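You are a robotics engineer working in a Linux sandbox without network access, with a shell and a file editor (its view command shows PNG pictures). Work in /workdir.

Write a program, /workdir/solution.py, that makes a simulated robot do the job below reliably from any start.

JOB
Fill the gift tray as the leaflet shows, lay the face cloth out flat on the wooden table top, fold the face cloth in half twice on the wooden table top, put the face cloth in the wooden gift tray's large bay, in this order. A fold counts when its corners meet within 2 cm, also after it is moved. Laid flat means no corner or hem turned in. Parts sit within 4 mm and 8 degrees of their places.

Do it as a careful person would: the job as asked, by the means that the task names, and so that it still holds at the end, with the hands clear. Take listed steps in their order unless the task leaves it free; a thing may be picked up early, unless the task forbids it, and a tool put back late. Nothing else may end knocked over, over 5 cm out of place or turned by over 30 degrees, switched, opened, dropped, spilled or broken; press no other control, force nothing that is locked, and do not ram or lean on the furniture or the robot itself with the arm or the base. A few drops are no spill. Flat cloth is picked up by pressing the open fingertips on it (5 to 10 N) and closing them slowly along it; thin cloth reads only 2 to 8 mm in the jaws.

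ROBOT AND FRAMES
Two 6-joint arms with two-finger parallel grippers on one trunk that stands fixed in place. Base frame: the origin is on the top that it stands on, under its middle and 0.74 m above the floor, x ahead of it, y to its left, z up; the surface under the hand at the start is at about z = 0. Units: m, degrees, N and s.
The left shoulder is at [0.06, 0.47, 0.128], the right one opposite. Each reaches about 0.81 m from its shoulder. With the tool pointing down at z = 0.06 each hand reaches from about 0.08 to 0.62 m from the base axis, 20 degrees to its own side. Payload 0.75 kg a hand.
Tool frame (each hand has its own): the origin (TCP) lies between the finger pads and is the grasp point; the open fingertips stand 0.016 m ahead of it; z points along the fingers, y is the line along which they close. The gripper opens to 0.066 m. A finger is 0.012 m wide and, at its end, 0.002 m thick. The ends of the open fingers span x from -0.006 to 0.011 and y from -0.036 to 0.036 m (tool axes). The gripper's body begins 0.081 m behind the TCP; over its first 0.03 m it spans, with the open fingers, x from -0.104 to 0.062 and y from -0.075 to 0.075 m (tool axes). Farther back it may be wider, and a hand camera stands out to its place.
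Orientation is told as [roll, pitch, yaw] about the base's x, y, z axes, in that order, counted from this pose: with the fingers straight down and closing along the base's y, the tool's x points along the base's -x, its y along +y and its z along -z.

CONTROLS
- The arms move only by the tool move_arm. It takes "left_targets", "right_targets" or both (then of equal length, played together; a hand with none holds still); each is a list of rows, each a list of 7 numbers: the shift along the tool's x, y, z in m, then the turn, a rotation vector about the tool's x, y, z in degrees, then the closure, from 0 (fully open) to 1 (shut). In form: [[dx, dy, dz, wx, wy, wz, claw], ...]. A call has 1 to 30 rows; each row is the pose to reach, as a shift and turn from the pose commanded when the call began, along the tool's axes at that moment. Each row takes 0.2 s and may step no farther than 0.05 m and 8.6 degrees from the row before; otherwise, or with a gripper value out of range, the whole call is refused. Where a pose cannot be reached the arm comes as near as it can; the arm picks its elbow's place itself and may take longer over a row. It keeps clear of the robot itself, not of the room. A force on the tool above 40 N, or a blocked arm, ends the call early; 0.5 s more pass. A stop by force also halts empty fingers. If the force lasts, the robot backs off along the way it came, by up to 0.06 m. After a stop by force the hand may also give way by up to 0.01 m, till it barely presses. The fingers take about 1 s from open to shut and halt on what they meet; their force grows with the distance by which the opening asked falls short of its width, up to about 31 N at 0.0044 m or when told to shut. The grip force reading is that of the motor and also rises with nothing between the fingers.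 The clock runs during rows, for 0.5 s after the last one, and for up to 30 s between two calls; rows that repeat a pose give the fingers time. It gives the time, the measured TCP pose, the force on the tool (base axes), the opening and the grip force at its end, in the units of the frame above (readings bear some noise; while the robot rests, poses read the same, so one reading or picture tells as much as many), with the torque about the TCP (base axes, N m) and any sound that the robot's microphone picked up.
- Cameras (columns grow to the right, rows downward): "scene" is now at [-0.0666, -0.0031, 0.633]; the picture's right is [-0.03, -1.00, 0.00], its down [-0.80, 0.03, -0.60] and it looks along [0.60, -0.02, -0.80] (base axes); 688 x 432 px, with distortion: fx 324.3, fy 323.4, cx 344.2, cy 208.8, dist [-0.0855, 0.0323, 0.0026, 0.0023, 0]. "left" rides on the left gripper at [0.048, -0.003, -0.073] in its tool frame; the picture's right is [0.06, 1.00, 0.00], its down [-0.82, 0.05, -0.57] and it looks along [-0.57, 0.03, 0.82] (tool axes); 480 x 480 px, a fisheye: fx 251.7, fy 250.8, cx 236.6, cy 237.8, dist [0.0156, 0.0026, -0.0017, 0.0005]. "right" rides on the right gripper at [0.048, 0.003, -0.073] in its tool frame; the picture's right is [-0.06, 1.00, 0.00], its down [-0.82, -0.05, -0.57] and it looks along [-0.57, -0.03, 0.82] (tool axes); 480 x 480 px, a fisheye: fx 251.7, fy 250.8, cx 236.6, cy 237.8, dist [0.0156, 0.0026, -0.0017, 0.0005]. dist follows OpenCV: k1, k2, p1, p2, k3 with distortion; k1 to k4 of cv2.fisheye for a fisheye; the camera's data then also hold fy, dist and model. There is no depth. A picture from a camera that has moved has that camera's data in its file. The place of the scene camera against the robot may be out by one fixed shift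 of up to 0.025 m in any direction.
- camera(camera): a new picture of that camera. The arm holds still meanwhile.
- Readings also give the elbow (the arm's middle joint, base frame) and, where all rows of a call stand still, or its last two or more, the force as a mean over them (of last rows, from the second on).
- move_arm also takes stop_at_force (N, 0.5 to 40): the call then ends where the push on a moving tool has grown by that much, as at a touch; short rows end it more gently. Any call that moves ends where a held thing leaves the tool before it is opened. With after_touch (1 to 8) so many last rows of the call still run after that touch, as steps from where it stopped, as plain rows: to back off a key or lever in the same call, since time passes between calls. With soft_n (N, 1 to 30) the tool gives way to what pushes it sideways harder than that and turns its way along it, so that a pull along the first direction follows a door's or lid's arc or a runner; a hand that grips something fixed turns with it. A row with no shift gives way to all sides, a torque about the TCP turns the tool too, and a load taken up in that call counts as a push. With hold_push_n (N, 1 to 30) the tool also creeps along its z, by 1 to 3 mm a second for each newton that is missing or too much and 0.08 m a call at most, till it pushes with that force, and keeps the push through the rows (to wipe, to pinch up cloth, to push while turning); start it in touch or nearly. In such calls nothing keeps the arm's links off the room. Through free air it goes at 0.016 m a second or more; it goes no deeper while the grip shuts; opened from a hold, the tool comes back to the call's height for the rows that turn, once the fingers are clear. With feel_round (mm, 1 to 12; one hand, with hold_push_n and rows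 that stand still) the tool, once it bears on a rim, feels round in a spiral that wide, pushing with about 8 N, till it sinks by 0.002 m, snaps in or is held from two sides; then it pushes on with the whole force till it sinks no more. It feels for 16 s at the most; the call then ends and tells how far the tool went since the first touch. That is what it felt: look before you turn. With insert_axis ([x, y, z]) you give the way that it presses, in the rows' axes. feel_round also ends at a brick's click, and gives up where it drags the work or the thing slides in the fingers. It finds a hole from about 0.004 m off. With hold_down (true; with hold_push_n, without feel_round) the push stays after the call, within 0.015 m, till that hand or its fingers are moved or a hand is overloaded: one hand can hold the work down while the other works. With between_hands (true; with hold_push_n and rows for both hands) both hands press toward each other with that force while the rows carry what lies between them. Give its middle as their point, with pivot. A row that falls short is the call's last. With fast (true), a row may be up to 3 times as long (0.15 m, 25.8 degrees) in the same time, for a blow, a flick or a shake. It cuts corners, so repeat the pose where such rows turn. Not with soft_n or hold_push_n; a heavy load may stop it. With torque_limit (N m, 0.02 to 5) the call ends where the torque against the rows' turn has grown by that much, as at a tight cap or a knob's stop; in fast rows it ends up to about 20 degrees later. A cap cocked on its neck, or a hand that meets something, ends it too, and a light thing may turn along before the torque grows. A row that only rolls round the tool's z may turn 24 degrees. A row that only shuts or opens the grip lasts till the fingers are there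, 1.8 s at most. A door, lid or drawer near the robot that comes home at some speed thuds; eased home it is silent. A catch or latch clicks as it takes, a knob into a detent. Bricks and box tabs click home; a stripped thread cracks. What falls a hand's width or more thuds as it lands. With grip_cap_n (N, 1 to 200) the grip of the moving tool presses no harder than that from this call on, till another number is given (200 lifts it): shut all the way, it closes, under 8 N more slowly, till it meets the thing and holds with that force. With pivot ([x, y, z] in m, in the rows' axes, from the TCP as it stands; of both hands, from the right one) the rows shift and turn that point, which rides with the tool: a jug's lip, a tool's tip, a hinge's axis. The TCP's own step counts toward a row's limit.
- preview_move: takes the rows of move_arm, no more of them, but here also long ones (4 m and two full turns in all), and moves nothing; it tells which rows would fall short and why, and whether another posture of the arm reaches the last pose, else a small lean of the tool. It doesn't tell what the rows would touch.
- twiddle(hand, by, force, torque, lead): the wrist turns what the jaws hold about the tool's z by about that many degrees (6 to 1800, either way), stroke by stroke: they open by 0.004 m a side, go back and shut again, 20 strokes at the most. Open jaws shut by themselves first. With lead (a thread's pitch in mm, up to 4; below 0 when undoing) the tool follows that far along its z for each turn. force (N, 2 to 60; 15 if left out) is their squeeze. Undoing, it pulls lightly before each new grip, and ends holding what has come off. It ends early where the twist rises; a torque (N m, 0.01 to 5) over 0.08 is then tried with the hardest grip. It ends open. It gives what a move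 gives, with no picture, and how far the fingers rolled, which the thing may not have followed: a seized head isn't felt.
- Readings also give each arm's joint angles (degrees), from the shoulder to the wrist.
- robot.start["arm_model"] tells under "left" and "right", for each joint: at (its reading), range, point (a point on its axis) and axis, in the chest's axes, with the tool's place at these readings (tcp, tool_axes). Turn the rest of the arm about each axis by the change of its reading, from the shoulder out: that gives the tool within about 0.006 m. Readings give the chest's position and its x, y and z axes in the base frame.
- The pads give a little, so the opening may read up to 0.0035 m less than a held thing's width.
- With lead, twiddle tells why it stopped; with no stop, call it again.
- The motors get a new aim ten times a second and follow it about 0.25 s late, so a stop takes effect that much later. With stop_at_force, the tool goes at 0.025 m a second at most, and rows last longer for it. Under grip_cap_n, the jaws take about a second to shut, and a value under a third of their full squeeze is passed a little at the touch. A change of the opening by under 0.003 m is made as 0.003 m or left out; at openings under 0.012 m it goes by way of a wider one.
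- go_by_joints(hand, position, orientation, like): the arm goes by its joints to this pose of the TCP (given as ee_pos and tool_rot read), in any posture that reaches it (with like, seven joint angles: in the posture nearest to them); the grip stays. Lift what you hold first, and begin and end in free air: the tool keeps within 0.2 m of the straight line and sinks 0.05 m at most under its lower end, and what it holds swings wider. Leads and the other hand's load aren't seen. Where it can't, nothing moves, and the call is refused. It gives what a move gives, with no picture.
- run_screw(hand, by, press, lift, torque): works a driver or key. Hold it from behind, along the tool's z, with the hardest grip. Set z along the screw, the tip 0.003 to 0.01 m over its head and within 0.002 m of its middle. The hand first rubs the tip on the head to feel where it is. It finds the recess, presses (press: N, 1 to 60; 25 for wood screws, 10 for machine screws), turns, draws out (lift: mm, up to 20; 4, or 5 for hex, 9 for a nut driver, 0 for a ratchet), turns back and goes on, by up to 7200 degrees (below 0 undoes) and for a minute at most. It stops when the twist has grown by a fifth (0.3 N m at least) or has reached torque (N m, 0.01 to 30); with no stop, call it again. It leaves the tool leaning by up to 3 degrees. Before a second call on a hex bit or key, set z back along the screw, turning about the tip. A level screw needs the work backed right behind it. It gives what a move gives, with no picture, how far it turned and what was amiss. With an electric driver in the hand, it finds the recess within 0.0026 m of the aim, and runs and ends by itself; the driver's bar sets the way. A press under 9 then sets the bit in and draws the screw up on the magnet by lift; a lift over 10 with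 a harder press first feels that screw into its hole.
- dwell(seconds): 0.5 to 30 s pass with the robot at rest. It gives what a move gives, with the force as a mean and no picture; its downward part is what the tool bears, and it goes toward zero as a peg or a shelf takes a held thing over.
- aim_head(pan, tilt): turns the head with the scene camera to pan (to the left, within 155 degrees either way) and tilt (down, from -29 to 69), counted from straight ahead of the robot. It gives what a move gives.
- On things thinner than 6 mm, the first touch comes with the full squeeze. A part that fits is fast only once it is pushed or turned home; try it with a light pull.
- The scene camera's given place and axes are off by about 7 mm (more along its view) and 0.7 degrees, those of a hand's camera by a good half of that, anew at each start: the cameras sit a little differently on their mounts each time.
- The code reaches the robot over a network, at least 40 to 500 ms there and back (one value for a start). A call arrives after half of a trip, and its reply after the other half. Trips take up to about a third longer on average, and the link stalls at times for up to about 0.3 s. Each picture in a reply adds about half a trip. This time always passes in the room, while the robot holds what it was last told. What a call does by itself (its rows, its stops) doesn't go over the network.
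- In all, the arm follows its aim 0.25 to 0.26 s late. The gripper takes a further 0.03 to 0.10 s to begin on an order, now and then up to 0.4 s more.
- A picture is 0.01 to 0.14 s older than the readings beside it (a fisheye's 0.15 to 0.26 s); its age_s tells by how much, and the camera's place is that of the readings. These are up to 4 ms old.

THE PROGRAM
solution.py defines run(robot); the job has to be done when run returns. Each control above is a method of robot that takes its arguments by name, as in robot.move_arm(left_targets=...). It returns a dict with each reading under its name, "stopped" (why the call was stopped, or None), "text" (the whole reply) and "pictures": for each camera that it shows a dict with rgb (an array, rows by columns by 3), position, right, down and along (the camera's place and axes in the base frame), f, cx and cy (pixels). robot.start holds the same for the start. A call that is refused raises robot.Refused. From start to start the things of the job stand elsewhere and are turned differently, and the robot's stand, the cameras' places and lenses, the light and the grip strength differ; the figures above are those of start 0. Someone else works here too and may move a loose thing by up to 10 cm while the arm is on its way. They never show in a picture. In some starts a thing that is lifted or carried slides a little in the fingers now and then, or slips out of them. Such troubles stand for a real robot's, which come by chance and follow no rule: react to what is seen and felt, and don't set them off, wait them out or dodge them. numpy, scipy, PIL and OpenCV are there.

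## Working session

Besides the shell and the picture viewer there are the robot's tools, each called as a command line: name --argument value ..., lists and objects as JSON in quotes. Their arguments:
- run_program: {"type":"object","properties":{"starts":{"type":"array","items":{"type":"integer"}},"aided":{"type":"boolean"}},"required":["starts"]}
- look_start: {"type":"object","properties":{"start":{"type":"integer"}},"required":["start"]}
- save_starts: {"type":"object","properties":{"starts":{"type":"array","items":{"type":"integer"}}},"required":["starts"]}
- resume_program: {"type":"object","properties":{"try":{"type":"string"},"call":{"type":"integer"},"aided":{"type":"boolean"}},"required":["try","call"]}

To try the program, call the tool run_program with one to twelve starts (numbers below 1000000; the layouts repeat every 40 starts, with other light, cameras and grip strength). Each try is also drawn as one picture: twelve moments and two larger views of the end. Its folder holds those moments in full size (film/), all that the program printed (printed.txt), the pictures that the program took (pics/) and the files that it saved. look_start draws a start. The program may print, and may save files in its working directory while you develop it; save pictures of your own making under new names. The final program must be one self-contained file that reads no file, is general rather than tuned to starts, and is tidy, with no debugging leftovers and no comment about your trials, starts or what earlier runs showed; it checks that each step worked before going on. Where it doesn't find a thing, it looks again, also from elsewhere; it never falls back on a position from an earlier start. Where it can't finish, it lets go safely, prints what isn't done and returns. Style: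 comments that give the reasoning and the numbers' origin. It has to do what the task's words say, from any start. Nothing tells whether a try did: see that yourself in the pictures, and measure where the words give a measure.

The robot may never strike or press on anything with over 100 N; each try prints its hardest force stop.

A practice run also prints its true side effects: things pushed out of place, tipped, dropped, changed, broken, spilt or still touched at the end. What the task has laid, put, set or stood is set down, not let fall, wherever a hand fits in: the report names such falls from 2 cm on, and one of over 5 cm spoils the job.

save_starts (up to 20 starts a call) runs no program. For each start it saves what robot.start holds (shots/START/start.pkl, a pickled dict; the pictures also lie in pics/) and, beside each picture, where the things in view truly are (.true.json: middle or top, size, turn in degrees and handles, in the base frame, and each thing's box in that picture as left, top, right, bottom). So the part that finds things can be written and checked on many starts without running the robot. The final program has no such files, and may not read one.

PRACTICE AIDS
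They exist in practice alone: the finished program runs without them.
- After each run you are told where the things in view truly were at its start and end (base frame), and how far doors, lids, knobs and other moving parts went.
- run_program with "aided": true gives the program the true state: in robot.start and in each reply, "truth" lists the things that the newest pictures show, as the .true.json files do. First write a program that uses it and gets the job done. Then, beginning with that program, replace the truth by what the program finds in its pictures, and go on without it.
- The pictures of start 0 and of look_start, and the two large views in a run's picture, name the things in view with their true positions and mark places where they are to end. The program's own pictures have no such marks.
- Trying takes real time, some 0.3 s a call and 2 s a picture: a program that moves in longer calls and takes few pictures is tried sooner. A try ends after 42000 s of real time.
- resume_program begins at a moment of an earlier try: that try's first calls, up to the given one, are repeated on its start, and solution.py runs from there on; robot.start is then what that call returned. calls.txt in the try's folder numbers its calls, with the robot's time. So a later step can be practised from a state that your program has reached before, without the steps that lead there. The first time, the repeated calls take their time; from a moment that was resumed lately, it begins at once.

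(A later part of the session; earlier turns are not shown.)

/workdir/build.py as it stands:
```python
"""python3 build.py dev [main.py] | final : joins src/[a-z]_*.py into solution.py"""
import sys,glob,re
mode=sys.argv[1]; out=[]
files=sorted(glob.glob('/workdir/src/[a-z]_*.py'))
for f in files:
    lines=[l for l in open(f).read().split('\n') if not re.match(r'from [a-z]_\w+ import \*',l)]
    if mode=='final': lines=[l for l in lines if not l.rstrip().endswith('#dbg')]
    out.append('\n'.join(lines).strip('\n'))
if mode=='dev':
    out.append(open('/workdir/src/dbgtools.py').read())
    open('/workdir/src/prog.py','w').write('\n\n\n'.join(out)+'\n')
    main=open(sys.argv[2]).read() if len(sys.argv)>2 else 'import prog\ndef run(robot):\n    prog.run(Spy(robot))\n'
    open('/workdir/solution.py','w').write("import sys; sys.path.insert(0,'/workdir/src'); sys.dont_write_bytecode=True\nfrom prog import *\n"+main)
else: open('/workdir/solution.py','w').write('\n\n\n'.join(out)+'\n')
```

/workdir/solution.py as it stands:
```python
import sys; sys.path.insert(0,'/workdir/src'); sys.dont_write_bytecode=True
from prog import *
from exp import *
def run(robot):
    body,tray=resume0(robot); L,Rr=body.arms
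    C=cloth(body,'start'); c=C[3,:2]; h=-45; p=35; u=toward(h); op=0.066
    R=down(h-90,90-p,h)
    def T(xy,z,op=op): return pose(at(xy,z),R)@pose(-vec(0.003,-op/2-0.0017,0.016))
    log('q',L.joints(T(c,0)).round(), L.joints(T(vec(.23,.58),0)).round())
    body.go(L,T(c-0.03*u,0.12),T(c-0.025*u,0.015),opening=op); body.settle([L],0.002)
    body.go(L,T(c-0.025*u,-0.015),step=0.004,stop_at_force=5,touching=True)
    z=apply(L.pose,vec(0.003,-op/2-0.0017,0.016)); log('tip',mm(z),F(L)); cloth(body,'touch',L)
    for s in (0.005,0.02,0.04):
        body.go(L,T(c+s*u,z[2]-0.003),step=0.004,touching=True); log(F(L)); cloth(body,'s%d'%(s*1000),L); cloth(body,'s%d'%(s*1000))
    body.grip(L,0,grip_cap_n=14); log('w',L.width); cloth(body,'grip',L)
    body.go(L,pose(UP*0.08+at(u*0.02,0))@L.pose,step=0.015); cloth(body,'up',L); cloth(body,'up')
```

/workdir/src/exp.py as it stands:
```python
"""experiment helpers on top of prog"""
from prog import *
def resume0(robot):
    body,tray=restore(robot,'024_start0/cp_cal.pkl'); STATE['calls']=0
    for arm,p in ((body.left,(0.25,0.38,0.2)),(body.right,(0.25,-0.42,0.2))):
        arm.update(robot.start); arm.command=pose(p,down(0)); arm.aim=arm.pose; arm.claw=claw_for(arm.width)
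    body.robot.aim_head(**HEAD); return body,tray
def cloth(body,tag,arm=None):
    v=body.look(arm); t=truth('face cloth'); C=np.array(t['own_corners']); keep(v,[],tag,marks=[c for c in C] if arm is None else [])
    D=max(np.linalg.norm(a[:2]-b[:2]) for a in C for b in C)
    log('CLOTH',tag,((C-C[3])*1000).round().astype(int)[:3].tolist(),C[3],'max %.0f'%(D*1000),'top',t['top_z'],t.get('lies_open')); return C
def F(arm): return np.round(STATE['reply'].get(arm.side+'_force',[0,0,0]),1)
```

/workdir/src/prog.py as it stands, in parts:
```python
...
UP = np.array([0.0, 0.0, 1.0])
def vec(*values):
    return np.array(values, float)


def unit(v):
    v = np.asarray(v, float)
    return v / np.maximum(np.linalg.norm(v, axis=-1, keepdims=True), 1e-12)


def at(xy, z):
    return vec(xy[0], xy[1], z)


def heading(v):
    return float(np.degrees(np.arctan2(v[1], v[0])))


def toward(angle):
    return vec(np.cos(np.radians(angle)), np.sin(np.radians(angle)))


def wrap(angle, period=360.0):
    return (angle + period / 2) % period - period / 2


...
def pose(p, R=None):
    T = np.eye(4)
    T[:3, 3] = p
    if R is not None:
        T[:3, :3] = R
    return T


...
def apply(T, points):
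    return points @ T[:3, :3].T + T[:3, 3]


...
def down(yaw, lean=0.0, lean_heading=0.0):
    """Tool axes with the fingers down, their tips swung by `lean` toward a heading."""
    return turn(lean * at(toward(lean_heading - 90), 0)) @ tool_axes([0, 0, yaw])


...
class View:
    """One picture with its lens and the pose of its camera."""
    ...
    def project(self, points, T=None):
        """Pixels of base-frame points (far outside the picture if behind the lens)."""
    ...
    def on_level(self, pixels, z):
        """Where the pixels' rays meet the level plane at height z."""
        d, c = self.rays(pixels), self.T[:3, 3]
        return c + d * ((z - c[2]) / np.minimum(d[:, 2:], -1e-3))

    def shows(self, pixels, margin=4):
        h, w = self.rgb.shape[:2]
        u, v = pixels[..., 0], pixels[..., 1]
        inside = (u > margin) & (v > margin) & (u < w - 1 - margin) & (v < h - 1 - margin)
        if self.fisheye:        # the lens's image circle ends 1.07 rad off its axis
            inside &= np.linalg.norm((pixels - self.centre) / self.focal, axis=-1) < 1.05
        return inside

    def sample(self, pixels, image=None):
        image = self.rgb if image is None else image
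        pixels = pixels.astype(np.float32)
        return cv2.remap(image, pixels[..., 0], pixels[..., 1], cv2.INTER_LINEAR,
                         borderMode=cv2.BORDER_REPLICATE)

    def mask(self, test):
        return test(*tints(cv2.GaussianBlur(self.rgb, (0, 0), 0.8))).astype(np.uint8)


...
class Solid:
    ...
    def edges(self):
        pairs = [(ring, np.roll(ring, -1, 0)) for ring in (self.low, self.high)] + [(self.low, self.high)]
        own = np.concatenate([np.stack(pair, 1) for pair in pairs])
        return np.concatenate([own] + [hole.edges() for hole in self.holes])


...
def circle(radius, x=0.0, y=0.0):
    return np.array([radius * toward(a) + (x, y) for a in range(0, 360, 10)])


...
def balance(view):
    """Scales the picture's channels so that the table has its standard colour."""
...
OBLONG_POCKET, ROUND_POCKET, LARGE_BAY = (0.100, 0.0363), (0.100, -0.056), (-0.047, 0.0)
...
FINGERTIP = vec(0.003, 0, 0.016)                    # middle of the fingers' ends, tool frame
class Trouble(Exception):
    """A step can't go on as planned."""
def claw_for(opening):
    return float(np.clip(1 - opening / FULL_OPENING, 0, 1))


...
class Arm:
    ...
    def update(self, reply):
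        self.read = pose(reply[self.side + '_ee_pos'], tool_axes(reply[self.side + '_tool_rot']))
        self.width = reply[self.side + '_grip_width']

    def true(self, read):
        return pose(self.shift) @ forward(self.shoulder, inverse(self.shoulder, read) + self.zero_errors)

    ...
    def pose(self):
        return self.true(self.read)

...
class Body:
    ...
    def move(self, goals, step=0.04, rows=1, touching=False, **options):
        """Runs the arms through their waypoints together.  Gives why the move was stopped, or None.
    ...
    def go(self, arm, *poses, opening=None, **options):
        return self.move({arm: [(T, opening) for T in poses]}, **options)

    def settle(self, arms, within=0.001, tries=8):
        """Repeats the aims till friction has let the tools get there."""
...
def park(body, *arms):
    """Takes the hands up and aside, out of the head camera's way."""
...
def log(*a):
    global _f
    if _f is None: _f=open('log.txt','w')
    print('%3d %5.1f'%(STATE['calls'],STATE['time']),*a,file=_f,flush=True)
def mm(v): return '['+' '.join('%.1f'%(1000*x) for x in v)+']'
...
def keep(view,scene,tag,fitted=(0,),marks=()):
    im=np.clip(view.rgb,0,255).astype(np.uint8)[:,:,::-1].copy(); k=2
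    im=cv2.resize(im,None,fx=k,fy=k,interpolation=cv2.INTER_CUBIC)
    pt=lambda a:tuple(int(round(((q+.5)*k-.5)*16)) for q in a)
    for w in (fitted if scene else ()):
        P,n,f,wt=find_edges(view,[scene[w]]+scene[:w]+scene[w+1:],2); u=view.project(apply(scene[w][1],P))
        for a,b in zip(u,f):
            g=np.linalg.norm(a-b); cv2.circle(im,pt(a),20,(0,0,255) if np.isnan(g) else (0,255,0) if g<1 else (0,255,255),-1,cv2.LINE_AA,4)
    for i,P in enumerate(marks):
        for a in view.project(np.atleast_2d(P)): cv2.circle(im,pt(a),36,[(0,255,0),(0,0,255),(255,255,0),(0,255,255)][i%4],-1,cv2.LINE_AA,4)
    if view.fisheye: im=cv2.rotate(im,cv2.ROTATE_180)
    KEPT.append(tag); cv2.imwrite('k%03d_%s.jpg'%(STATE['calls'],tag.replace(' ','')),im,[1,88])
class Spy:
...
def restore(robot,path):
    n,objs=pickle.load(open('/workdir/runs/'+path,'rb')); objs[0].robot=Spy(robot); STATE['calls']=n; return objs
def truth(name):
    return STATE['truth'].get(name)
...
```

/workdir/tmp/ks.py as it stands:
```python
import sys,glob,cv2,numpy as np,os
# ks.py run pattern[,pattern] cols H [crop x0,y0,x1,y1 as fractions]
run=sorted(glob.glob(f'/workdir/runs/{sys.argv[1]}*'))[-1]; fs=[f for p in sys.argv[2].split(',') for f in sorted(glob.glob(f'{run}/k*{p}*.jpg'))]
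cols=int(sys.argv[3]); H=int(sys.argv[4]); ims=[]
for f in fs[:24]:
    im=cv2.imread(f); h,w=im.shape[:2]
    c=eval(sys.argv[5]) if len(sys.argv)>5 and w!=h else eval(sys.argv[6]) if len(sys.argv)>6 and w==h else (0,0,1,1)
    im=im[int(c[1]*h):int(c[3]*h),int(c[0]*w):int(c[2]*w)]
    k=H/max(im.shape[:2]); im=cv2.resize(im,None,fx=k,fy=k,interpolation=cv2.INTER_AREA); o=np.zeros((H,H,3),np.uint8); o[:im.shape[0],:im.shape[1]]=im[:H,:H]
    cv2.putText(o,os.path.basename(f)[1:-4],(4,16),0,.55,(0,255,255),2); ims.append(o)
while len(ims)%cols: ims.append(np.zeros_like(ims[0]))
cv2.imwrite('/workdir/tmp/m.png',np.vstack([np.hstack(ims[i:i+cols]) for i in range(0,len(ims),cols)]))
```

```bash
cd /workdir; cat runs/027*/log.txt | cut -c1-170; python3 tmp/ks.py 027 '' 4 400 "(.4,.3,.8,.9)"
```

```text
  2 115.7 CLOTH start [[3, 3, 21], [-3, 15, 11], [-1, 11, 5]] [0.166 0.064 0.003] max 15 top 0.046 0.28
  2 115.7 q [-92.  15. 132. 107.  37. -50.] [  74.    5.  148.  -45.   71. -116.]
  3 121.7    l 25 aim [151.0 74.8 52.6] err [-10.3 -4.9 -2.3](-0.1 0.4 -0.9) w 0.0659 
  4 122.6    l 1 aim [151.0 74.8 52.6] err [0.1 -0.1 -5.1](0.7 -0.2 -0.2) w 0.0659 
  5 123.5    l 1 aim [151.0 74.8 52.6] err [0.5 0.7 -3.1](0.4 -0.2 -0.2) w 0.0659 
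  6 124.3    l 1 aim [151.0 74.8 52.6] err [1.0 -0.1 -0.9](0.1 -0.1 0.0) w 0.0659 
  7 126.7    l 8 aim [150.9 75.3 37.9] err [-0.1 0.5 15.3](-0.3 -0.2 -0.4) w 0.0650 stopped in row 7 (left hand): the force on the tool changed by as much as was asked; t
  7 126.7 tip [148.4 82.0 0.3] [ 1.3 -2.8 -2.1]
  9 127.8 CLOTH touch [[3, 3, 21], [-3, 15, 11], [-1, 11, 5]] [0.166 0.064 0.003] max 15 top 0.046 0.28
 10 130.4    l 8 aim [172.2 53.5 34.9] err [-0.7 0.7 9.0](-0.3 0.3 -0.4) w 0.0659 
 10 130.4 [-0.4  6.9  1.8]
 12 131.6 CLOTH s5 [[1, 5, 32], [0, 10, 10], [3, 5, 5]] [0.171 0.059 0.003] max 10 top 0.046 0.28
 13 131.6 CLOTH s5 [[1, 5, 32], [0, 10, 10], [3, 5, 5]] [0.171 0.059 0.003] max 10 top 0.046 0.28
 14 133.6    l 4 aim [182.8 42.9 34.9] err [0.1 -0.6 8.0](-0.1 0.3 -0.2) w 0.0659 
 14 133.6 [-1.1  6.1  1.7]
 16 134.7 CLOTH s20 [[-10, 16, 41], [-3, 13, 9], [0, 8, 5]] [0.185 0.045 0.003] max 19 top 0.046 0.28
 17 134.7 CLOTH s20 [[-10, 16, 41], [-3, 13, 9], [0, 8, 5]] [0.185 0.045 0.003] max 19 top 0.046 0.28
 18 136.9    l 5 aim [197.0 28.8 34.9] err [0.8 0.5 7.3](-0.1 0.3 -0.1) w 0.0659 
 18 136.9 [-1.9  6.6  2.4]
 20 138.1 CLOTH s40 [[-18, 19, 53], [-2, 13, 9], [1, 6, 6]] [0.196 0.036 0.005] max 26 top 0.058 0.27
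 21 138.1 CLOTH s40 [[-18, 19, 53], [-2, 13, 9], [1, 6, 6]] [0.196 0.036 0.005] max 26 top 0.058 0.27
 22 142.6 w 0.0102
 24 143.7 CLOTH grip [[-24, 27, 36], [-2, 14, 9], [1, 7, 5]] [0.207 0.024 0.027] max 36 top 0.063 0.26
 25 146.2    l 7 aim [211.9 14.6 122.7] err [-0.1 0.6 3.2](-0.0 0.5 -0.1) w 0.0102 
 27 147.3 CLOTH up [[-24, 28, 36], [-2, 14, 9], [1, 8, 5]] [0.222 0.009 0.111] max 37 top 0.147 0.17
 28 147.3 CLOTH up [[-24, 28, 36], [-2, 14, 9], [1, 8, 5]] [0.222 0.009 0.111] max 37 top 0.147 0.17
```

View /workdir/tmp/m.png

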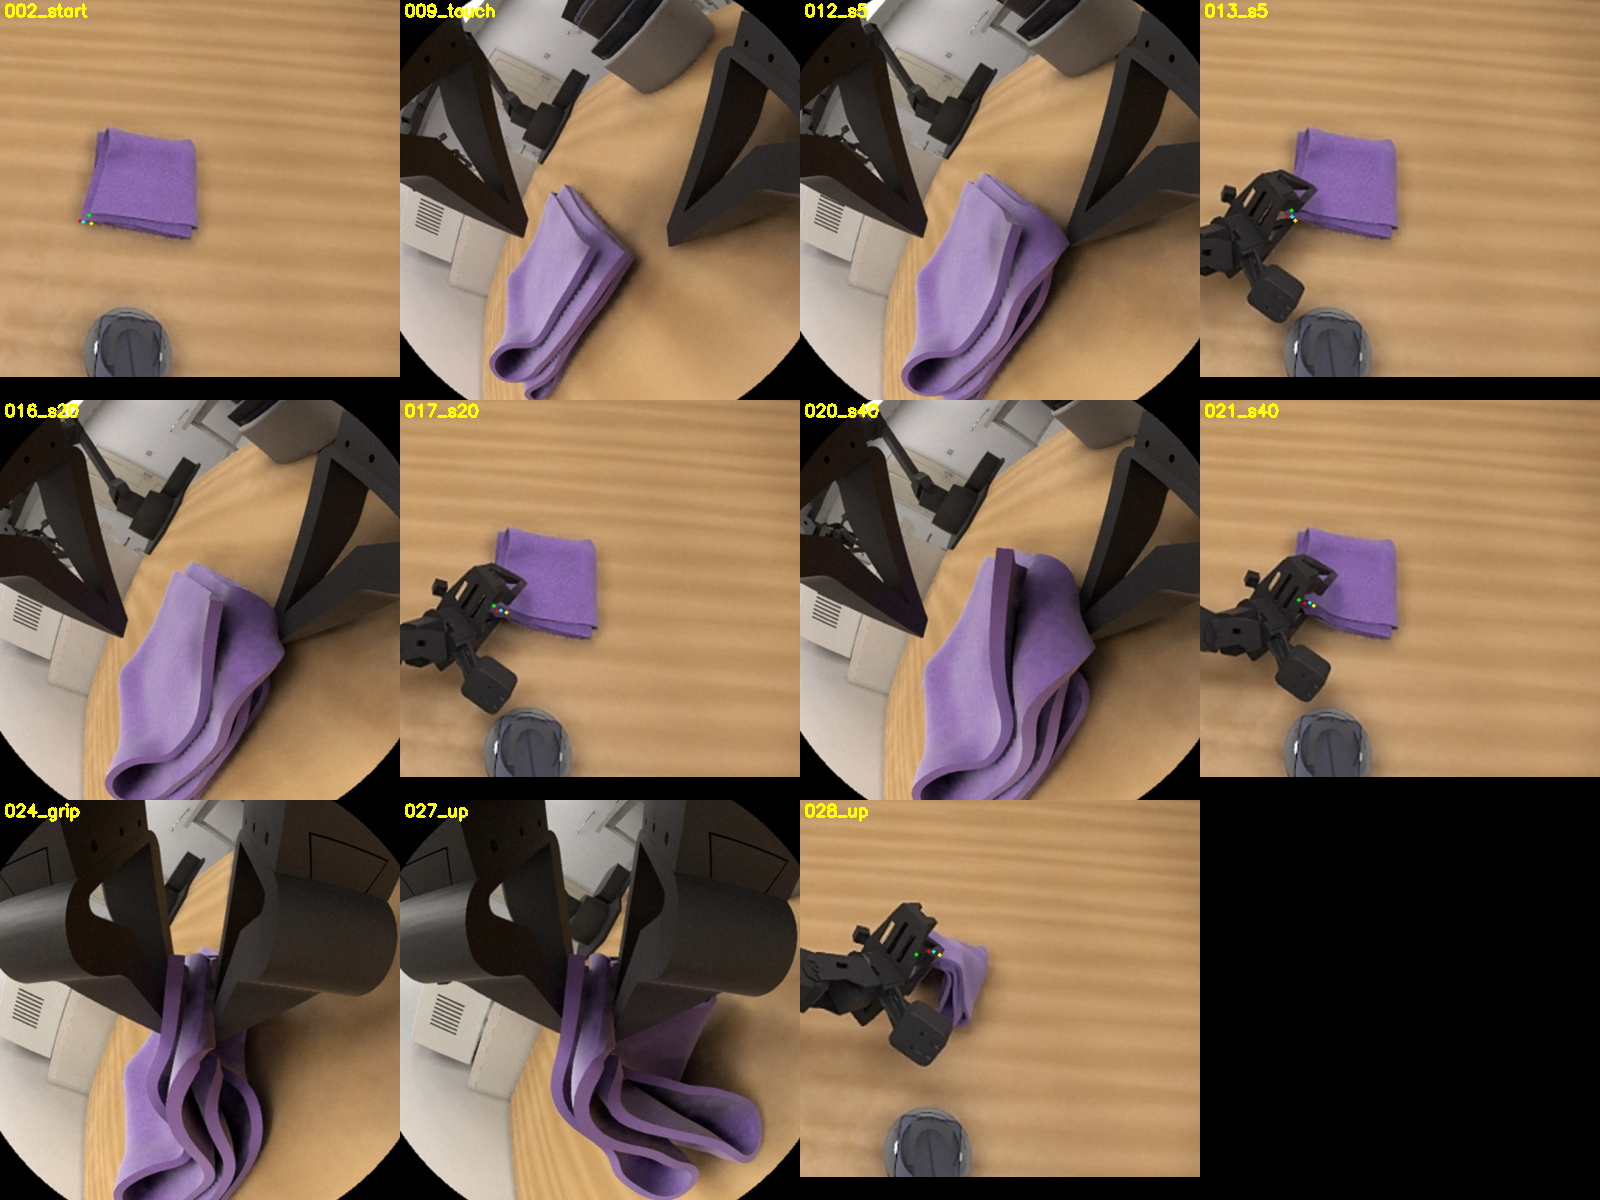

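```bash
cd /workdir; cat >> src/exp.py <<'EOF'
def tipped(xy,z,R): return pose(at(xy,z),R)@pose(-FINGERTIP)
def pinch(body,goals,op,push=7,cap=14,rows=5,final=0.0):
    """goals {arm:(xy,R)}"""
    body.move({a:[(tipped(xy,0.08,R),op),(tipped(xy,0.03,R),op)] for a,(xy,R) in goals.items()}); body.settle(list(goals),0.0015,4)
    for a,(xy,R) in goals.items():
        body.go(a,tipped(xy,-0.012,R),step=0.004,stop_at_force=5,touching=True); log('touch',mm(apply(a.pose,FINGERTIP)),F(a))
    s=body.move({a:[(None,final)] for a in goals},rows=rows,hold_push_n=push,grip_cap_n=cap)
    for a in goals: log('pinched',a.width,mm(apply(a.pose,FINGERTIP)),s)
def straddle(robot,depth=0.025,op=0.066,push=4,cap=14,hang=0.22,lean0=0,lean1=0,start=0.20,zend=0.012,rel=0.05,watch=True,inset=0.008):
    body,tray=resume0(robot); L,Rr=body.arms
    C=cloth(body,'start'); c=C[:,:2].mean(0); h=-45; u=toward(h)
    if watch: body.go(Rr,pose((0.14,-0.12,0.07),down(75,35,75)))
    R=down(h); g=c+depth*u
    pinch(body,{L:(g,R)},op,push,cap); cloth(body,'pinched',L); cloth(body,'pinched',Rr)
    body.go(L,tipped(g+0.01*u,0.06,down(h,lean0/2,h+180)),tipped(g+0.06*u,0.15,down(h,lean0,h+180)),step=0.02); cloth(body,'lift',Rr)
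    body.go(L,tipped(g+0.11*u+(0,0.05),hang+0.03,down(h,lean0,h+180)),step=0.02); cloth(body,'hang',Rr); park(body,Rr)
    bay=apply(tray,at(LARGE_BAY,0))[:2]; e=bay-(0.111-depth-inset)*u
    Rl=down(h,lean1,h+180)
    body.go(L,tipped(e+start*u,hang+0.07,Rl),step=0.03); cloth(body,'over')
    body.go(L,tipped(e+start*u,hang-0.02,Rl),step=0.02); cloth(body,'touch'); cloth(body,'touch',L)
    body.go(L,tipped(e+0.6*start*u,hang-0.07,Rl),step=0.015); cloth(body,'half'); 
    body.go(L,tipped(e+0.03*u,0.06,down(h,lean1/2,h+180)),tipped(e,0.025,R),tipped(e,zend,R),step=0.012); cloth(body,'laid',L)
    body.move({L:[(None,rel)]},rows=4); cloth(body,'open',L)
    body.go(L,tipped(e,0.07,R),step=0.006); cloth(body,'up',L)
    body.go(L,tipped(e+0.03*u,0.13,R)); cloth(body,'up2',L)
    park(body,L); cloth(body,'end')
EOF
cat > tmp/e1.py <<'EOF'
from exp import *
def run(robot): straddle(robot,start=0.17)
EOF
python3 build.py dev tmp/e1.py
```

```text
(no output)
```

resume_program --try "017_start0" --call 69 --aided true

```text
start 0: the program ran to its end; ended at 178 s after 41 calls; force stops 0; side effects: none; picture: runs/028_start0/film.png
truly, at the start (base frame, m): wooden gift tray middle [0.31, 0.455, 0.018], turned -90.0 degrees; slatted soap dish middle [0.486, 0.535, 0.024], turned -90.0 degrees; blossom bath soap middle [0.486, 0.445, 0.021], turned -90.0 degrees; hand balm tin middle [0.479, 0.377, 0.025], turned -112.0 degrees; face cloth middle [0.468, -0.38, 0.007], its own corners [[0.454, -0.43, 0.008], [0.617, -0.527, 0.024], [0.384, -0.352, 0.008], [0.354, -0.215, 0.003]], 63% lying open; wooden table top top [0.346, 0.12, 0.0], turned -90.0 degrees; wooden gift tray's large bay top [0.31, 0.502, 0.006], turned -90.0 degrees; gift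 board middle [0.486, 0.45, 0.004], turned -90.0 degrees; bath gift leaflet middle [0.636, 0.55, 0.133], turned -90.0 degrees; microwave door middle [0.346, -0.804, 0.311], turned to 0.0 degrees (shut 0.0, open 100.0)
truly, at the end (base frame, m): wooden gift tray middle [0.31, 0.455, 0.018], turned -90.0 degrees; slatted soap dish middle [0.486, 0.535, 0.024], turned -90.0 degrees; blossom bath soap middle [0.486, 0.445, 0.021], turned -90.0 degrees; hand balm tin middle [0.479, 0.377, 0.025], turned -112.0 degrees; face cloth middle [0.304, 0.504, 0.023], its own corners [[0.24, 0.574, 0.031], [0.233, 0.582, 0.019], [0.234, 0.577, 0.013], [0.243, 0.568, 0.009]], 25% lying open; wooden table top top [0.346, 0.12, 0.0], turned -90.0 degrees; wooden gift tray's large bay top [0.31, 0.502, 0.006], turned -90.0 degrees; microwave door middle [0.346, -0.804, 0.311], turned to 0.0 degrees (shut 0.0, open 100.0); gift board middle [0.486, 0.45, 0.004], turned -90.0 degrees; microwave turntable middle [0.511, -0.812, 0.219], turned to 0.0 degrees (shut 0.0, open 90.0)
truly, parts that move: microwave door turns from 0 (shut) to 100 (open) degrees: 0 at the start, 0 to 0 on the way, 0 at the end; microwave turntable turns from 0 (shut) to 90 (open) degrees: 0 at the start, 0 to 0 on the way, 0 at the end
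```

```bash
cd /workdir; grep -v aim runs/028*/log.txt | cut -c1-170; python3 tmp/ks.py 028 '' 5 320 "(0,.2,.4,.8)"
```

```text
  2 115.7 CLOTH start [[3, 3, 21], [-3, 15, 11], [-1, 11, 5]] [0.166 0.064 0.003] max 15 top 0.046 0.28
  8 127.7 touch [185.3 55.5 6.3] [ 0.1  1.7 -0.3]
  9 132.1 pinched 0.0122 [184.7 50.8 5.0] None
 11 133.3 CLOTH pinched [[-8, -10, 37], [-12, 2, 24], [-12, 2, 18]] [0.177 0.07  0.004] max 13 top 0.049 0.23
 12 133.3 CLOTH pinched [[-8, -10, 37], [-12, 2, 24], [-12, 2, 18]] [0.177 0.07  0.004] max 13 top 0.049 0.23
 15 137.5 CLOTH lift [[-4, -11, 38], [-9, 3, 24], [-10, 3, 18]] [0.221 0.032 0.157] max 15 top 0.2 0.15
 18 140.9 CLOTH hang [[-5, -12, 37], [-10, 2, 24], [-11, 2, 18]] [0.254 0.043 0.252] max 15 top 0.295 0.15
 21 148.6 CLOTH over [[-4, -12, 38], [-9, 2, 25], [-10, 2, 19]] [0.366 0.459 0.281] max 15 top 0.324 0.15
 23 150.7 CLOTH touch [[-4, -11, 38], [-10, 2, 24], [-10, 2, 18]] [0.368 0.454 0.196] max 14 top 0.239 0.15
 25 152.2 CLOTH touch [[-4, -11, 38], [-10, 2, 24], [-11, 2, 18]] [0.368 0.454 0.196] max 15 top 0.239 0.15
 27 154.3 CLOTH half [[-4, -11, 37], [-10, 3, 24], [-10, 3, 18]] [0.318 0.501 0.149] max 15 top 0.192 0.15
 30 159.6 CLOTH laid [[-5, -11, 38], [-9, 2, 25], [-10, 2, 19]] [0.243 0.573 0.013] max 14 top 0.059 0.22
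 33 167.5 CLOTH open [[-3, 4, 30], [-11, 12, 13], [-7, 10, 8]] [0.245 0.57  0.009] max 16 top 0.048 0.24
 36 171.6 CLOTH up [[-3, 6, 22], [-10, 14, 10], [-9, 9, 4]] [0.243 0.568 0.009] max 17 top 0.045 0.25
 39 174.1 CLOTH up2 [[-3, 6, 22], [-10, 14, 10], [-9, 9, 4]] [0.243 0.568 0.009] max 17 top 0.045 0.25
 41 177.2 CLOTH end [[-3, 6, 22], [-10, 14, 10], [-9, 9, 4]] [0.243 0.568 0.009] max 17 top 0.045 0.25
```

View /workdir/tmp/m.png

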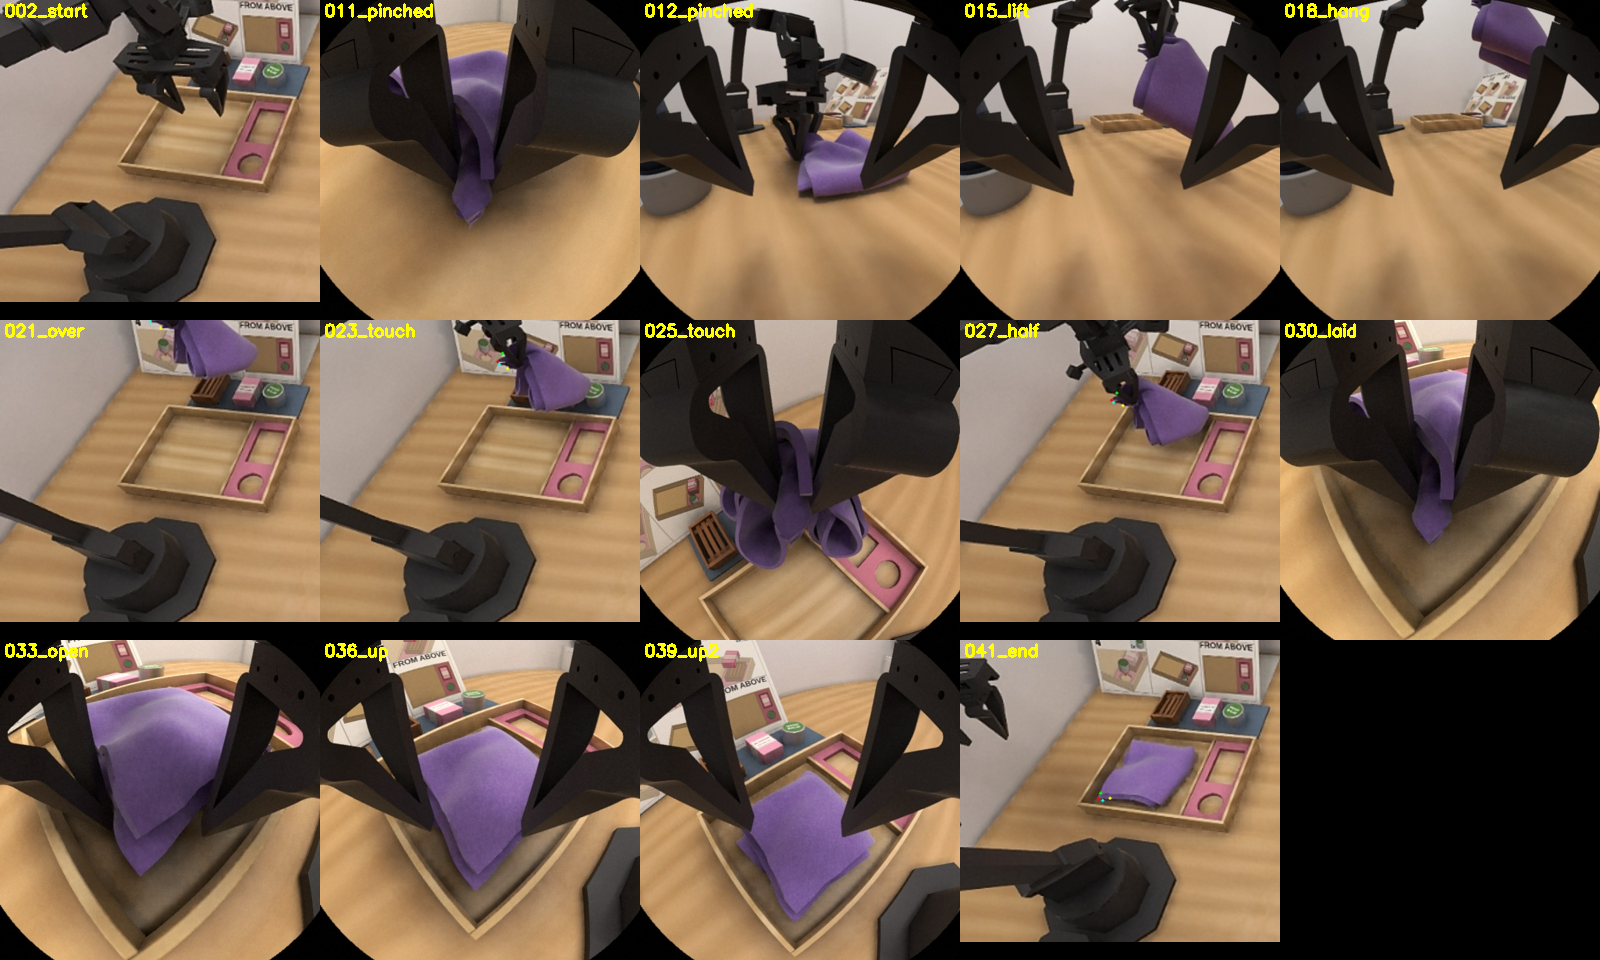

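```bash
cd /workdir
tail -3 runs/028_start0/calls.txt; cat > tmp/e1.py <<'EOF'
from exp import *
def run(robot):
    body,tray=restore(robot,'024_start0/cp_cal.pkl'); STATE['calls']=0; L=body.left
    for arm in body.arms:
        arm.update(robot.start); arm.command=arm.read; arm.aim=arm.pose; arm.claw=claw_for(arm.width)
    C=cloth(body,'start'); h=-45; u=toward(h); R=down(h); c=C[:,:2].mean(0); corner=vec(.211,.599)
    g=c+0.075*u; d=corner-c
    body.go(L,tipped(g,0.1,R),tipped(g,0.055,R),opening=0.03); body.settle([L],0.0015,4)
    for z in (0.03,0.024,0.02):
        body.go(L,tipped(g,z,R),step=0.004,touching=True); log('z',mm(apply(L.pose,FINGERTIP)),F(L))
    cloth(body,'pressed',L)
    for k in (-0.008,0.0,0.008,0.014):
        body.go(L,tipped(g+d-k*u,0.02,R),step=0.005,touching=True); log('z',mm(apply(L.pose,FINGERTIP)),F(L)); cloth(body,'k%d'%(k*1000),L); log(truth('wooden gift tray')['centre'])
    body.go(L,pose(UP*0.04)@L.pose,step=0.005); cloth(body,'up',L)
    body.go(L,tipped(corner+0.04*u,0.10,R),opening=0.066); cloth(body,'up',L)
    park(body,L); body.robot.dwell(seconds=3); cloth(body,'end')
EOF
python3 build.py dev tmp/e1.py
```

```text
108 174.2 s camera
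109 177.2 s move_arm
110 177.4 s camera
```

resume_program --try "028_start0" --call 110 --aided true

```text
start 0: the program ran to its end; ended at 215 s after 31 calls; force stops 0; side effects: none; picture: runs/029_start0/film.png
truly, at the start (base frame, m): wooden gift tray middle [0.31, 0.455, 0.018], turned -90.0 degrees; slatted soap dish middle [0.486, 0.535, 0.024], turned -90.0 degrees; blossom bath soap middle [0.486, 0.445, 0.021], turned -90.0 degrees; hand balm tin middle [0.479, 0.377, 0.025], turned -112.0 degrees; face cloth middle [0.468, -0.38, 0.007], its own corners [[0.454, -0.43, 0.008], [0.617, -0.527, 0.024], [0.384, -0.352, 0.008], [0.354, -0.215, 0.003]], 63% lying open; wooden table top top [0.346, 0.12, 0.0], turned -90.0 degrees; wooden gift tray's large bay top [0.31, 0.502, 0.006], turned -90.0 degrees; gift board middle [0.486, 0.45, 0.004], turned -90.0 degrees; bath gift leaflet middle [0.636, 0.55, 0.133], turned -90.0 degrees; microwave door middle [0.346, -0.804, 0.311], turned to 0.0 degrees (shut 0.0, open 100.0)
truly, at the end (base frame, m): wooden gift tray middle [0.31, 0.455, 0.018], turned -90.0 degrees; slatted soap dish middle [0.486, 0.535, 0.024], turned -90.0 degrees; blossom bath soap middle [0.486, 0.445, 0.021], turned -90.0 degrees; hand balm tin middle [0.479, 0.377, 0.025], turned -112.0 degrees; face cloth middle [0.274, 0.533, 0.023], its own corners [[0.205, 0.603, 0.039], [0.214, 0.597, 0.033], [0.214, 0.597, 0.019], [0.217, 0.596, 0.011]], 23% lying open; wooden table top top [0.346, 0.12, 0.0], turned -90.0 degrees; wooden gift tray's large bay top [0.31, 0.502, 0.006], turned -90.0 degrees; microwave door middle [0.346, -0.804, 0.311], turned to 0.0 degrees (shut 0.0, open 100.0);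 gift board middle [0.486, 0.45, 0.004], turned -90.0 degrees; microwave turntable middle [0.511, -0.812, 0.219], turned to 0.0 degrees (shut 0.0, open 90.0)
truly, parts that move: microwave door turns from 0 (shut) to 100 (open) degrees: 0 at the start, 0 to 0 on the way, 0 at the end; microwave turntable turns from 0 (shut) to 90 (open) degrees: 0 at the start, 0 to 0 on the way, 0 at the end
```

```bash
cd /workdir; grep -v aim runs/029*/log.txt | cut -c1-170; python3 tmp/ks.py 029 '' 5 320 "(0.05,.3,.35,.7)" "(.15,.2,.85,.9)"
```

```text
  1 177.4 CLOTH start [[-3, 6, 22], [-10, 14, 10], [-9, 9, 4]] [0.243 0.568 0.009] max 17 top 0.045 0.25
  6 185.8 z [291.3 523.1 30.4] [0.5 0.5 4.4]
  7 186.8 z [291.6 523.0 24.9] [0.6 0.2 6.9]
  8 187.7 z [292.1 523.3 22.4] [-0.1  0.4  9.8]
 10 188.9 CLOTH pressed [[1, -2, 33], [-8, 11, 17], [-9, 8, 10]] [0.243 0.572 0.014] max 16 top 0.047 0.24
 11 191.8 z [272.6 541.2 22.9] [5.4 0.1 4. ]
 13 193.0 CLOTH k-8 [[1, 1, 30], [-10, 8, 21], [-10, 8, 10]] [0.224 0.589 0.014] max 13 top 0.044 0.24
 13 193.0 [0.31, 0.455, 0.018]
 14 195.0 z [266.0 546.5 22.7] [5.2 0.  3.1]
 16 196.1 CLOTH k0 [[1, -1, 35], [-4, 3, 20], [-4, 3, 9]] [0.218 0.594 0.015] max 6 top 0.05 0.23
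 16 196.1 [0.31, 0.455, 0.018]
 17 197.5 z [261.6 551.3 22.6] [ 7.2 -0.9  3.6]
 19 198.7 CLOTH k8 [[4, -13, 51], [-4, 0, 20], [-4, 0, 9]] [0.218 0.597 0.014] max 15 top 0.065 0.23
 19 198.7 [0.31, 0.455, 0.018]
 20 200.0 z [257.6 555.5 22.5] [ 7.5 -1.   3.6]
 22 201.2 CLOTH k14 [[6, -17, 55], [-3, 0, 20], [-3, 0, 9]] [0.217 0.597 0.014] max 19 top 0.069 0.21
 22 201.2 [0.31, 0.455, 0.018]
 25 205.1 CLOTH up [[-12, 7, 28], [-3, 1, 22], [-3, 1, 8]] [0.217 0.596 0.011] max 14 top 0.05 0.23
 28 207.7 CLOTH up [[-12, 7, 28], [-3, 1, 22], [-3, 1, 8]] [0.217 0.596 0.011] max 14 top 0.05 0.23
 31 214.7 CLOTH end [[-12, 7, 28], [-3, 1, 22], [-3, 1, 8]] [0.217 0.596 0.011] max 14 top 0.05 0.23
```

View /workdir/tmp/m.png

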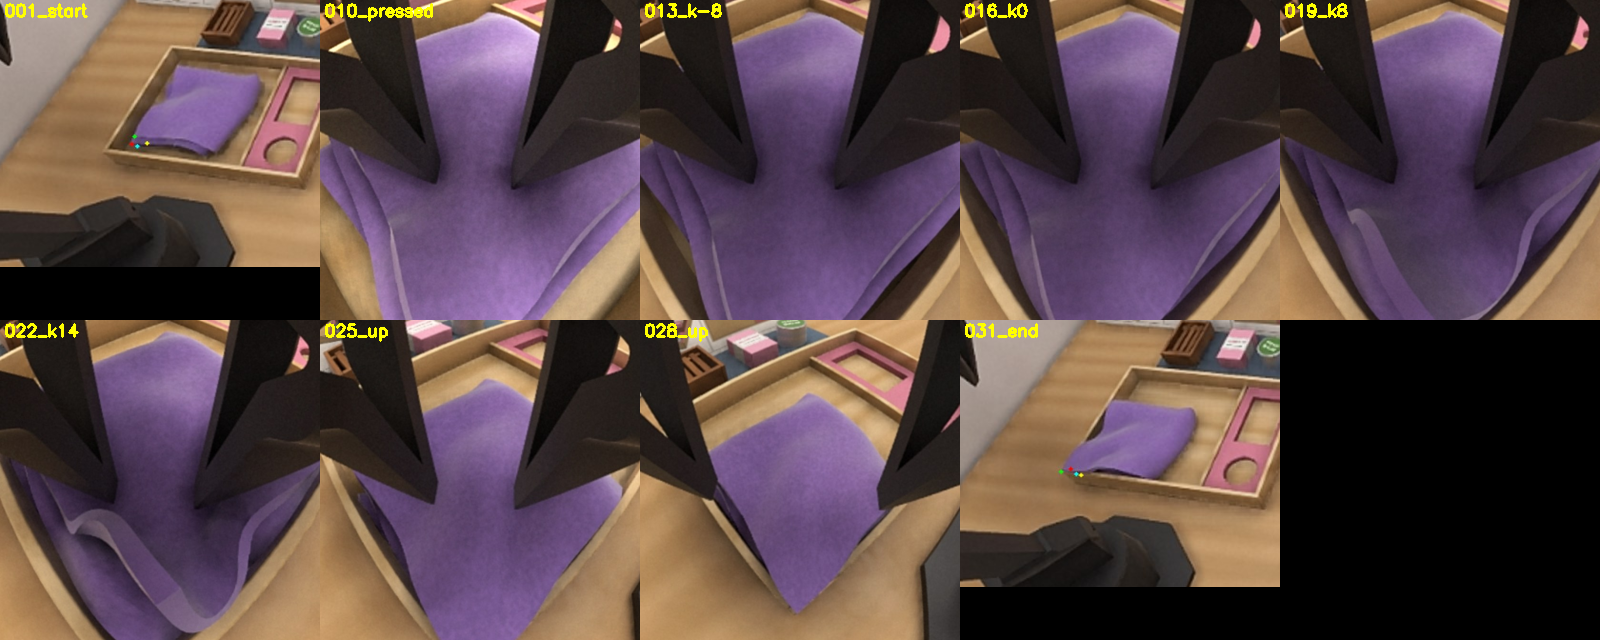

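```bash
cd /workdir
cat > src/g_outline.py <<'EOF'
from f_parts import *
# ----------------------------------------------------------------------------
# Seeing the cloth: its outline on the table, its corners and edges.
# ----------------------------------------------------------------------------
SIDE = 0.300        # of the square cloth
LAYER = 0.006       # height that each layer adds


def line_through(points):
    """Middle, direction (first point to last) and largest deviation of the best line."""
    middle = points.mean(0)
    direction = np.linalg.svd(points - middle, full_matrices=False)[2][0]
    direction = direction * np.sign(direction @ (points[-1] - points[0]) + 1e-12)
    return middle, direction, np.abs((points - middle) @ left_of(direction)).max()


def left_of(v):
    return vec(-v[1], v[0])


def crossing(first, second):
    (a, u, _), (b, v, _) = first, second
    return a + u * ((b - a) @ left_of(v)) / (u @ left_of(v) + 1e-12)


class Corner:
    """A convex corner.  Going round counter-clockwise, one edge comes in and one goes out."""

    def __init__(self, coming, going):
        self.xy = crossing(coming, going)
        self.edges = going[1], -coming[1]               # both pointing away from it
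        self.inward = unit(going[1] - coming[1])
        self.angle = wrap(heading(self.edges[1]) - heading(self.edges[0]))
        self.rough = coming[2] + going[2]

    def inside(self, depth):
        return self.xy + depth * self.inward


class Outline:
    """The cloth's footprint as one picture shows it, for cloth between the heights z0 and z1."""
    STEP = 0.002

    def __init__(self, view, z0=0.0, z1=LAYER):
        count, labels, stats, _ = cv2.connectedComponentsWithStats(
            cv2.morphologyEx(view.mask(is_purple), cv2.MORPH_OPEN, np.ones((3, 3))))
        if count < 2 or stats[1:, 4].max() < 300:
            raise Trouble('the face cloth is not in sight')
        patch = (labels == 1 + stats[1:, 4].argmax()).astype(np.uint8)
        # Blue over green is +0.28 on the cloth and -0.17 on wood, in sun or shade; the edge lies half way.
        green, blue = view.rgb[..., 1], view.rgb[..., 2]
        purple = np.where(cv2.dilate(patch, np.ones((5, 5))), (blue - green) / (blue + green + 20) - 0.05, -0.2)
        pixels = np.stack(np.meshgrid(*map(np.arange, patch.shape[::-1])), -1)
        dark = cv2.blur(view.rgb.max(-1), (5, 5)) < 62
        hidden = cv2.dilate(((dark & (patch == 0)) | ~view.shows(pixels, 2)).astype(np.uint8), np.ones((9, 9)))
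        # The silhouette is the footprint smeared along the line of sight; what the views
        # of it on the lowest and the highest level have in common is the footprint.
        spots = view.on_level(pixels[patch > 0][::7], z0)[:, :2]
        origin, end = np.clip([spots.min(0) - 0.02, spots.max(0) + 0.02], -0.9, 0.9)
        grid = origin + 0.001 * np.stack(np.meshgrid(*map(np.arange, (end - origin) / 0.001)), -1)
        levels = [view.project(np.dstack([grid, np.full(grid.shape[:2], z)])) for z in (z0, z1)]
        inside = np.min([view.sample(level, purple.astype(np.float32)) for level in levels], 0) > 0
        contours = cv2.findContours(inside.astype(np.uint8), cv2.RETR_EXTERNAL, cv2.CHAIN_APPROX_NONE)[0]
        if not contours:
            raise Trouble('the face cloth is not in sight')
        contour = max(contours, key=cv2.contourArea)
        self.area = cv2.contourArea(contour) * 1e-6
        ring = contour[::int(np.sign(cv2.contourArea(contour, True))) or 1, 0]
        ring = origin + 0.001 * np.mean([np.roll(ring, k, 0) for k in range(-2, 3)], 0)
        run = np.r_[0, np.cumsum(np.linalg.norm(np.diff(ring, axis=0), axis=1))]
        self.points = np.column_stack([np.interp(np.arange(0, run[-1], self.STEP), run, c) for c in ring.T])
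        seen = view.project(np.column_stack([self.points, np.full(len(self.points), (z0 + z1) / 2)]))
        self.clear = view.sample(seen[None], hidden)[0] == 0     # not where a finger or the picture's rim cuts it
        self.middle = self.points.mean(0)
        self.corners = self.find_corners()

    def stretch(self, start, near, far):
        """The line through the outline between two distances from point `start`; None if it is hidden."""
        ks = (start + np.arange(round(near / self.STEP), round(far / self.STEP) + 1)) % len(self.points)
        return line_through(self.points[ks[self.clear[ks]]]) if self.clear[ks].mean() > 0.6 else None

    def find_corners(self):
        """Corners of about a right angle, judged by the edges from 8 to 50 mm away."""
        before, after = (np.roll(self.points, k, 0) - self.points for k in (12, -12))
        bend = np.sum(unit(before) * unit(after), 1)
        corners = []
        for i in np.flatnonzero((bend > -0.5) & (bend >= np.max([np.roll(bend, k) for k in range(-12, 13)], 0))):
            coming, going = self.stretch(i, -0.05, -0.008), self.stretch(i, 0.008, 0.05)
            if coming and going:
                corner = Corner(coming, going)
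                if 60 < corner.angle < 115 and np.linalg.norm(corner.xy - self.points[i]) < 0.012:
                    corners.append(corner)
        return corners

    def corner_near(self, xy, within=0.03):
        near = [c for c in self.corners if np.linalg.norm(c.xy - xy) < within]
        return min(near, key=lambda c: np.linalg.norm(c.xy - xy), default=None)

    def deviation(self, a, b):
        """How far the outline strays at most from the straight edge between two points."""
        way = a + np.linspace(0.05, 0.95, 30)[:, None] * (b - a)
        return np.linalg.norm(way[:, None] - self.points, axis=2).min(1).max()
EOF
cat >> src/dbgtools.py <<'EOF'
def keep_outline(view,o,tag,z=0.003,marks=()):
    """the picture rectified to the table, seen from above (x up, y left)"""
    m=o.middle; n=260; k=0.001
    g=np.stack(np.meshgrid(np.arange(-n,n),np.arange(-n,n)),-1); P=np.dstack([m[0]-g[...,1]*k,m[1]-g[...,0]*k,np.full(g.shape[:2],z)])
    im=np.clip(view.sample(view.project(P)),0,255).astype(np.uint8)[:,:,::-1].copy()
    pt=lambda p:(int(round(n-(p[1]-m[1])/k)),int(round(n-(p[0]-m[0])/k)))
    for p,c in zip(o.points[::2],o.clear[::2]): cv2.circle(im,pt(p),0,(0,255,0) if c else (0,0,255),-1)
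    for c in o.corners: cv2.line(im,pt(c.xy),pt(c.inside(.02)),(0,255,255),1); cv2.putText(im,'%.0f/%.1f'%(c.angle,c.rough*1000),pt(c.inside(.03)),0,.4,(255,255,255),1)
    for i,p in enumerate(marks): cv2.circle(im,pt(p),2,[(0,255,0),(0,0,255),(255,255,0),(0,255,255)][i%4],-1)
    cv2.imwrite('k%03d_%s.jpg'%(STATE['calls'],tag.replace(' ','')),im,[1,90])
EOF
python3 build.py dev tmp/e1.py; cat > tmp/t2.py <<'EOF'
import sys,os,glob,json; sys.path.insert(0,'/workdir/src'); os.makedirs('/workdir/runs/000_off',exist_ok=True); os.chdir('/workdir/runs/000_off')
for f in glob.glob('k*'): os.remove(f)
from prog import *
for s in range(40):
    st=pickle.load(open(f'/workdir/shots/{s}/start.pkl','rb')); v=balance(View(st['pictures']['scene']))
    C=np.array([t for t in json.load(open(f'/workdir/shots/{s}/pics/000_scene.true.json'))['things'] if t['name']=='face cloth'][0]['own_corners'])
    t=time.time(); o=Outline(v); STATE['calls']=s
    if s<8: keep_outline(v,o,'o',marks=C)
    print(s,'%.3f %.2f'%(o.area,o.clear.mean()),[(int(np.linalg.norm(C[:,:2]-c.xy,axis=1).argmin()),int(1000*np.linalg.norm(C[:,:2]-c.xy,axis=1).min()),int(c.angle),round(c.rough*1000,1)) for c in o.corners],'%.1f'%(time.time()-t)) if s%3==0 else 0
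EOF
python3 tmp/t2.py | sed 's/np.float64//g'; python3 tmp/ks.py 000 _o 4 400
```

```text
0 0.054 1.00 [(3, 25, 88, (0.7))] 0.1
3 0.039 0.72 [(3, 13, 87, (0.9))] 0.1
6 0.037 0.72 [(3, 25, 88, (1.1))] 0.1
9 0.042 0.75 [(3, 13, 88, (0.7))] 0.0
12 0.037 0.71 [(3, 23, 87, (0.6))] 0.0
15 0.028 0.66 [(3, 18, 87, (0.9))] 0.0
18 0.051 0.76 [(3, 27, 88, (1.1))] 0.0
21 0.053 0.84 [(3, 28, 87, (0.7))] 0.1
24 0.027 0.63 [(3, 22, 87, (0.7))] 0.0
27 0.025 0.63 [(3, 19, 87, (0.8))] 0.0
30 0.022 0.61 [(3, 7, 87, (0.6))] 0.0
33 0.052 0.99 [(3, 12, 88, (0.4))] 0.1
36 0.045 0.74 [(3, 27, 88, (0.5))] 0.0
39 0.018 0.62 [(3, 7, 87, (0.4))] 0.0
```

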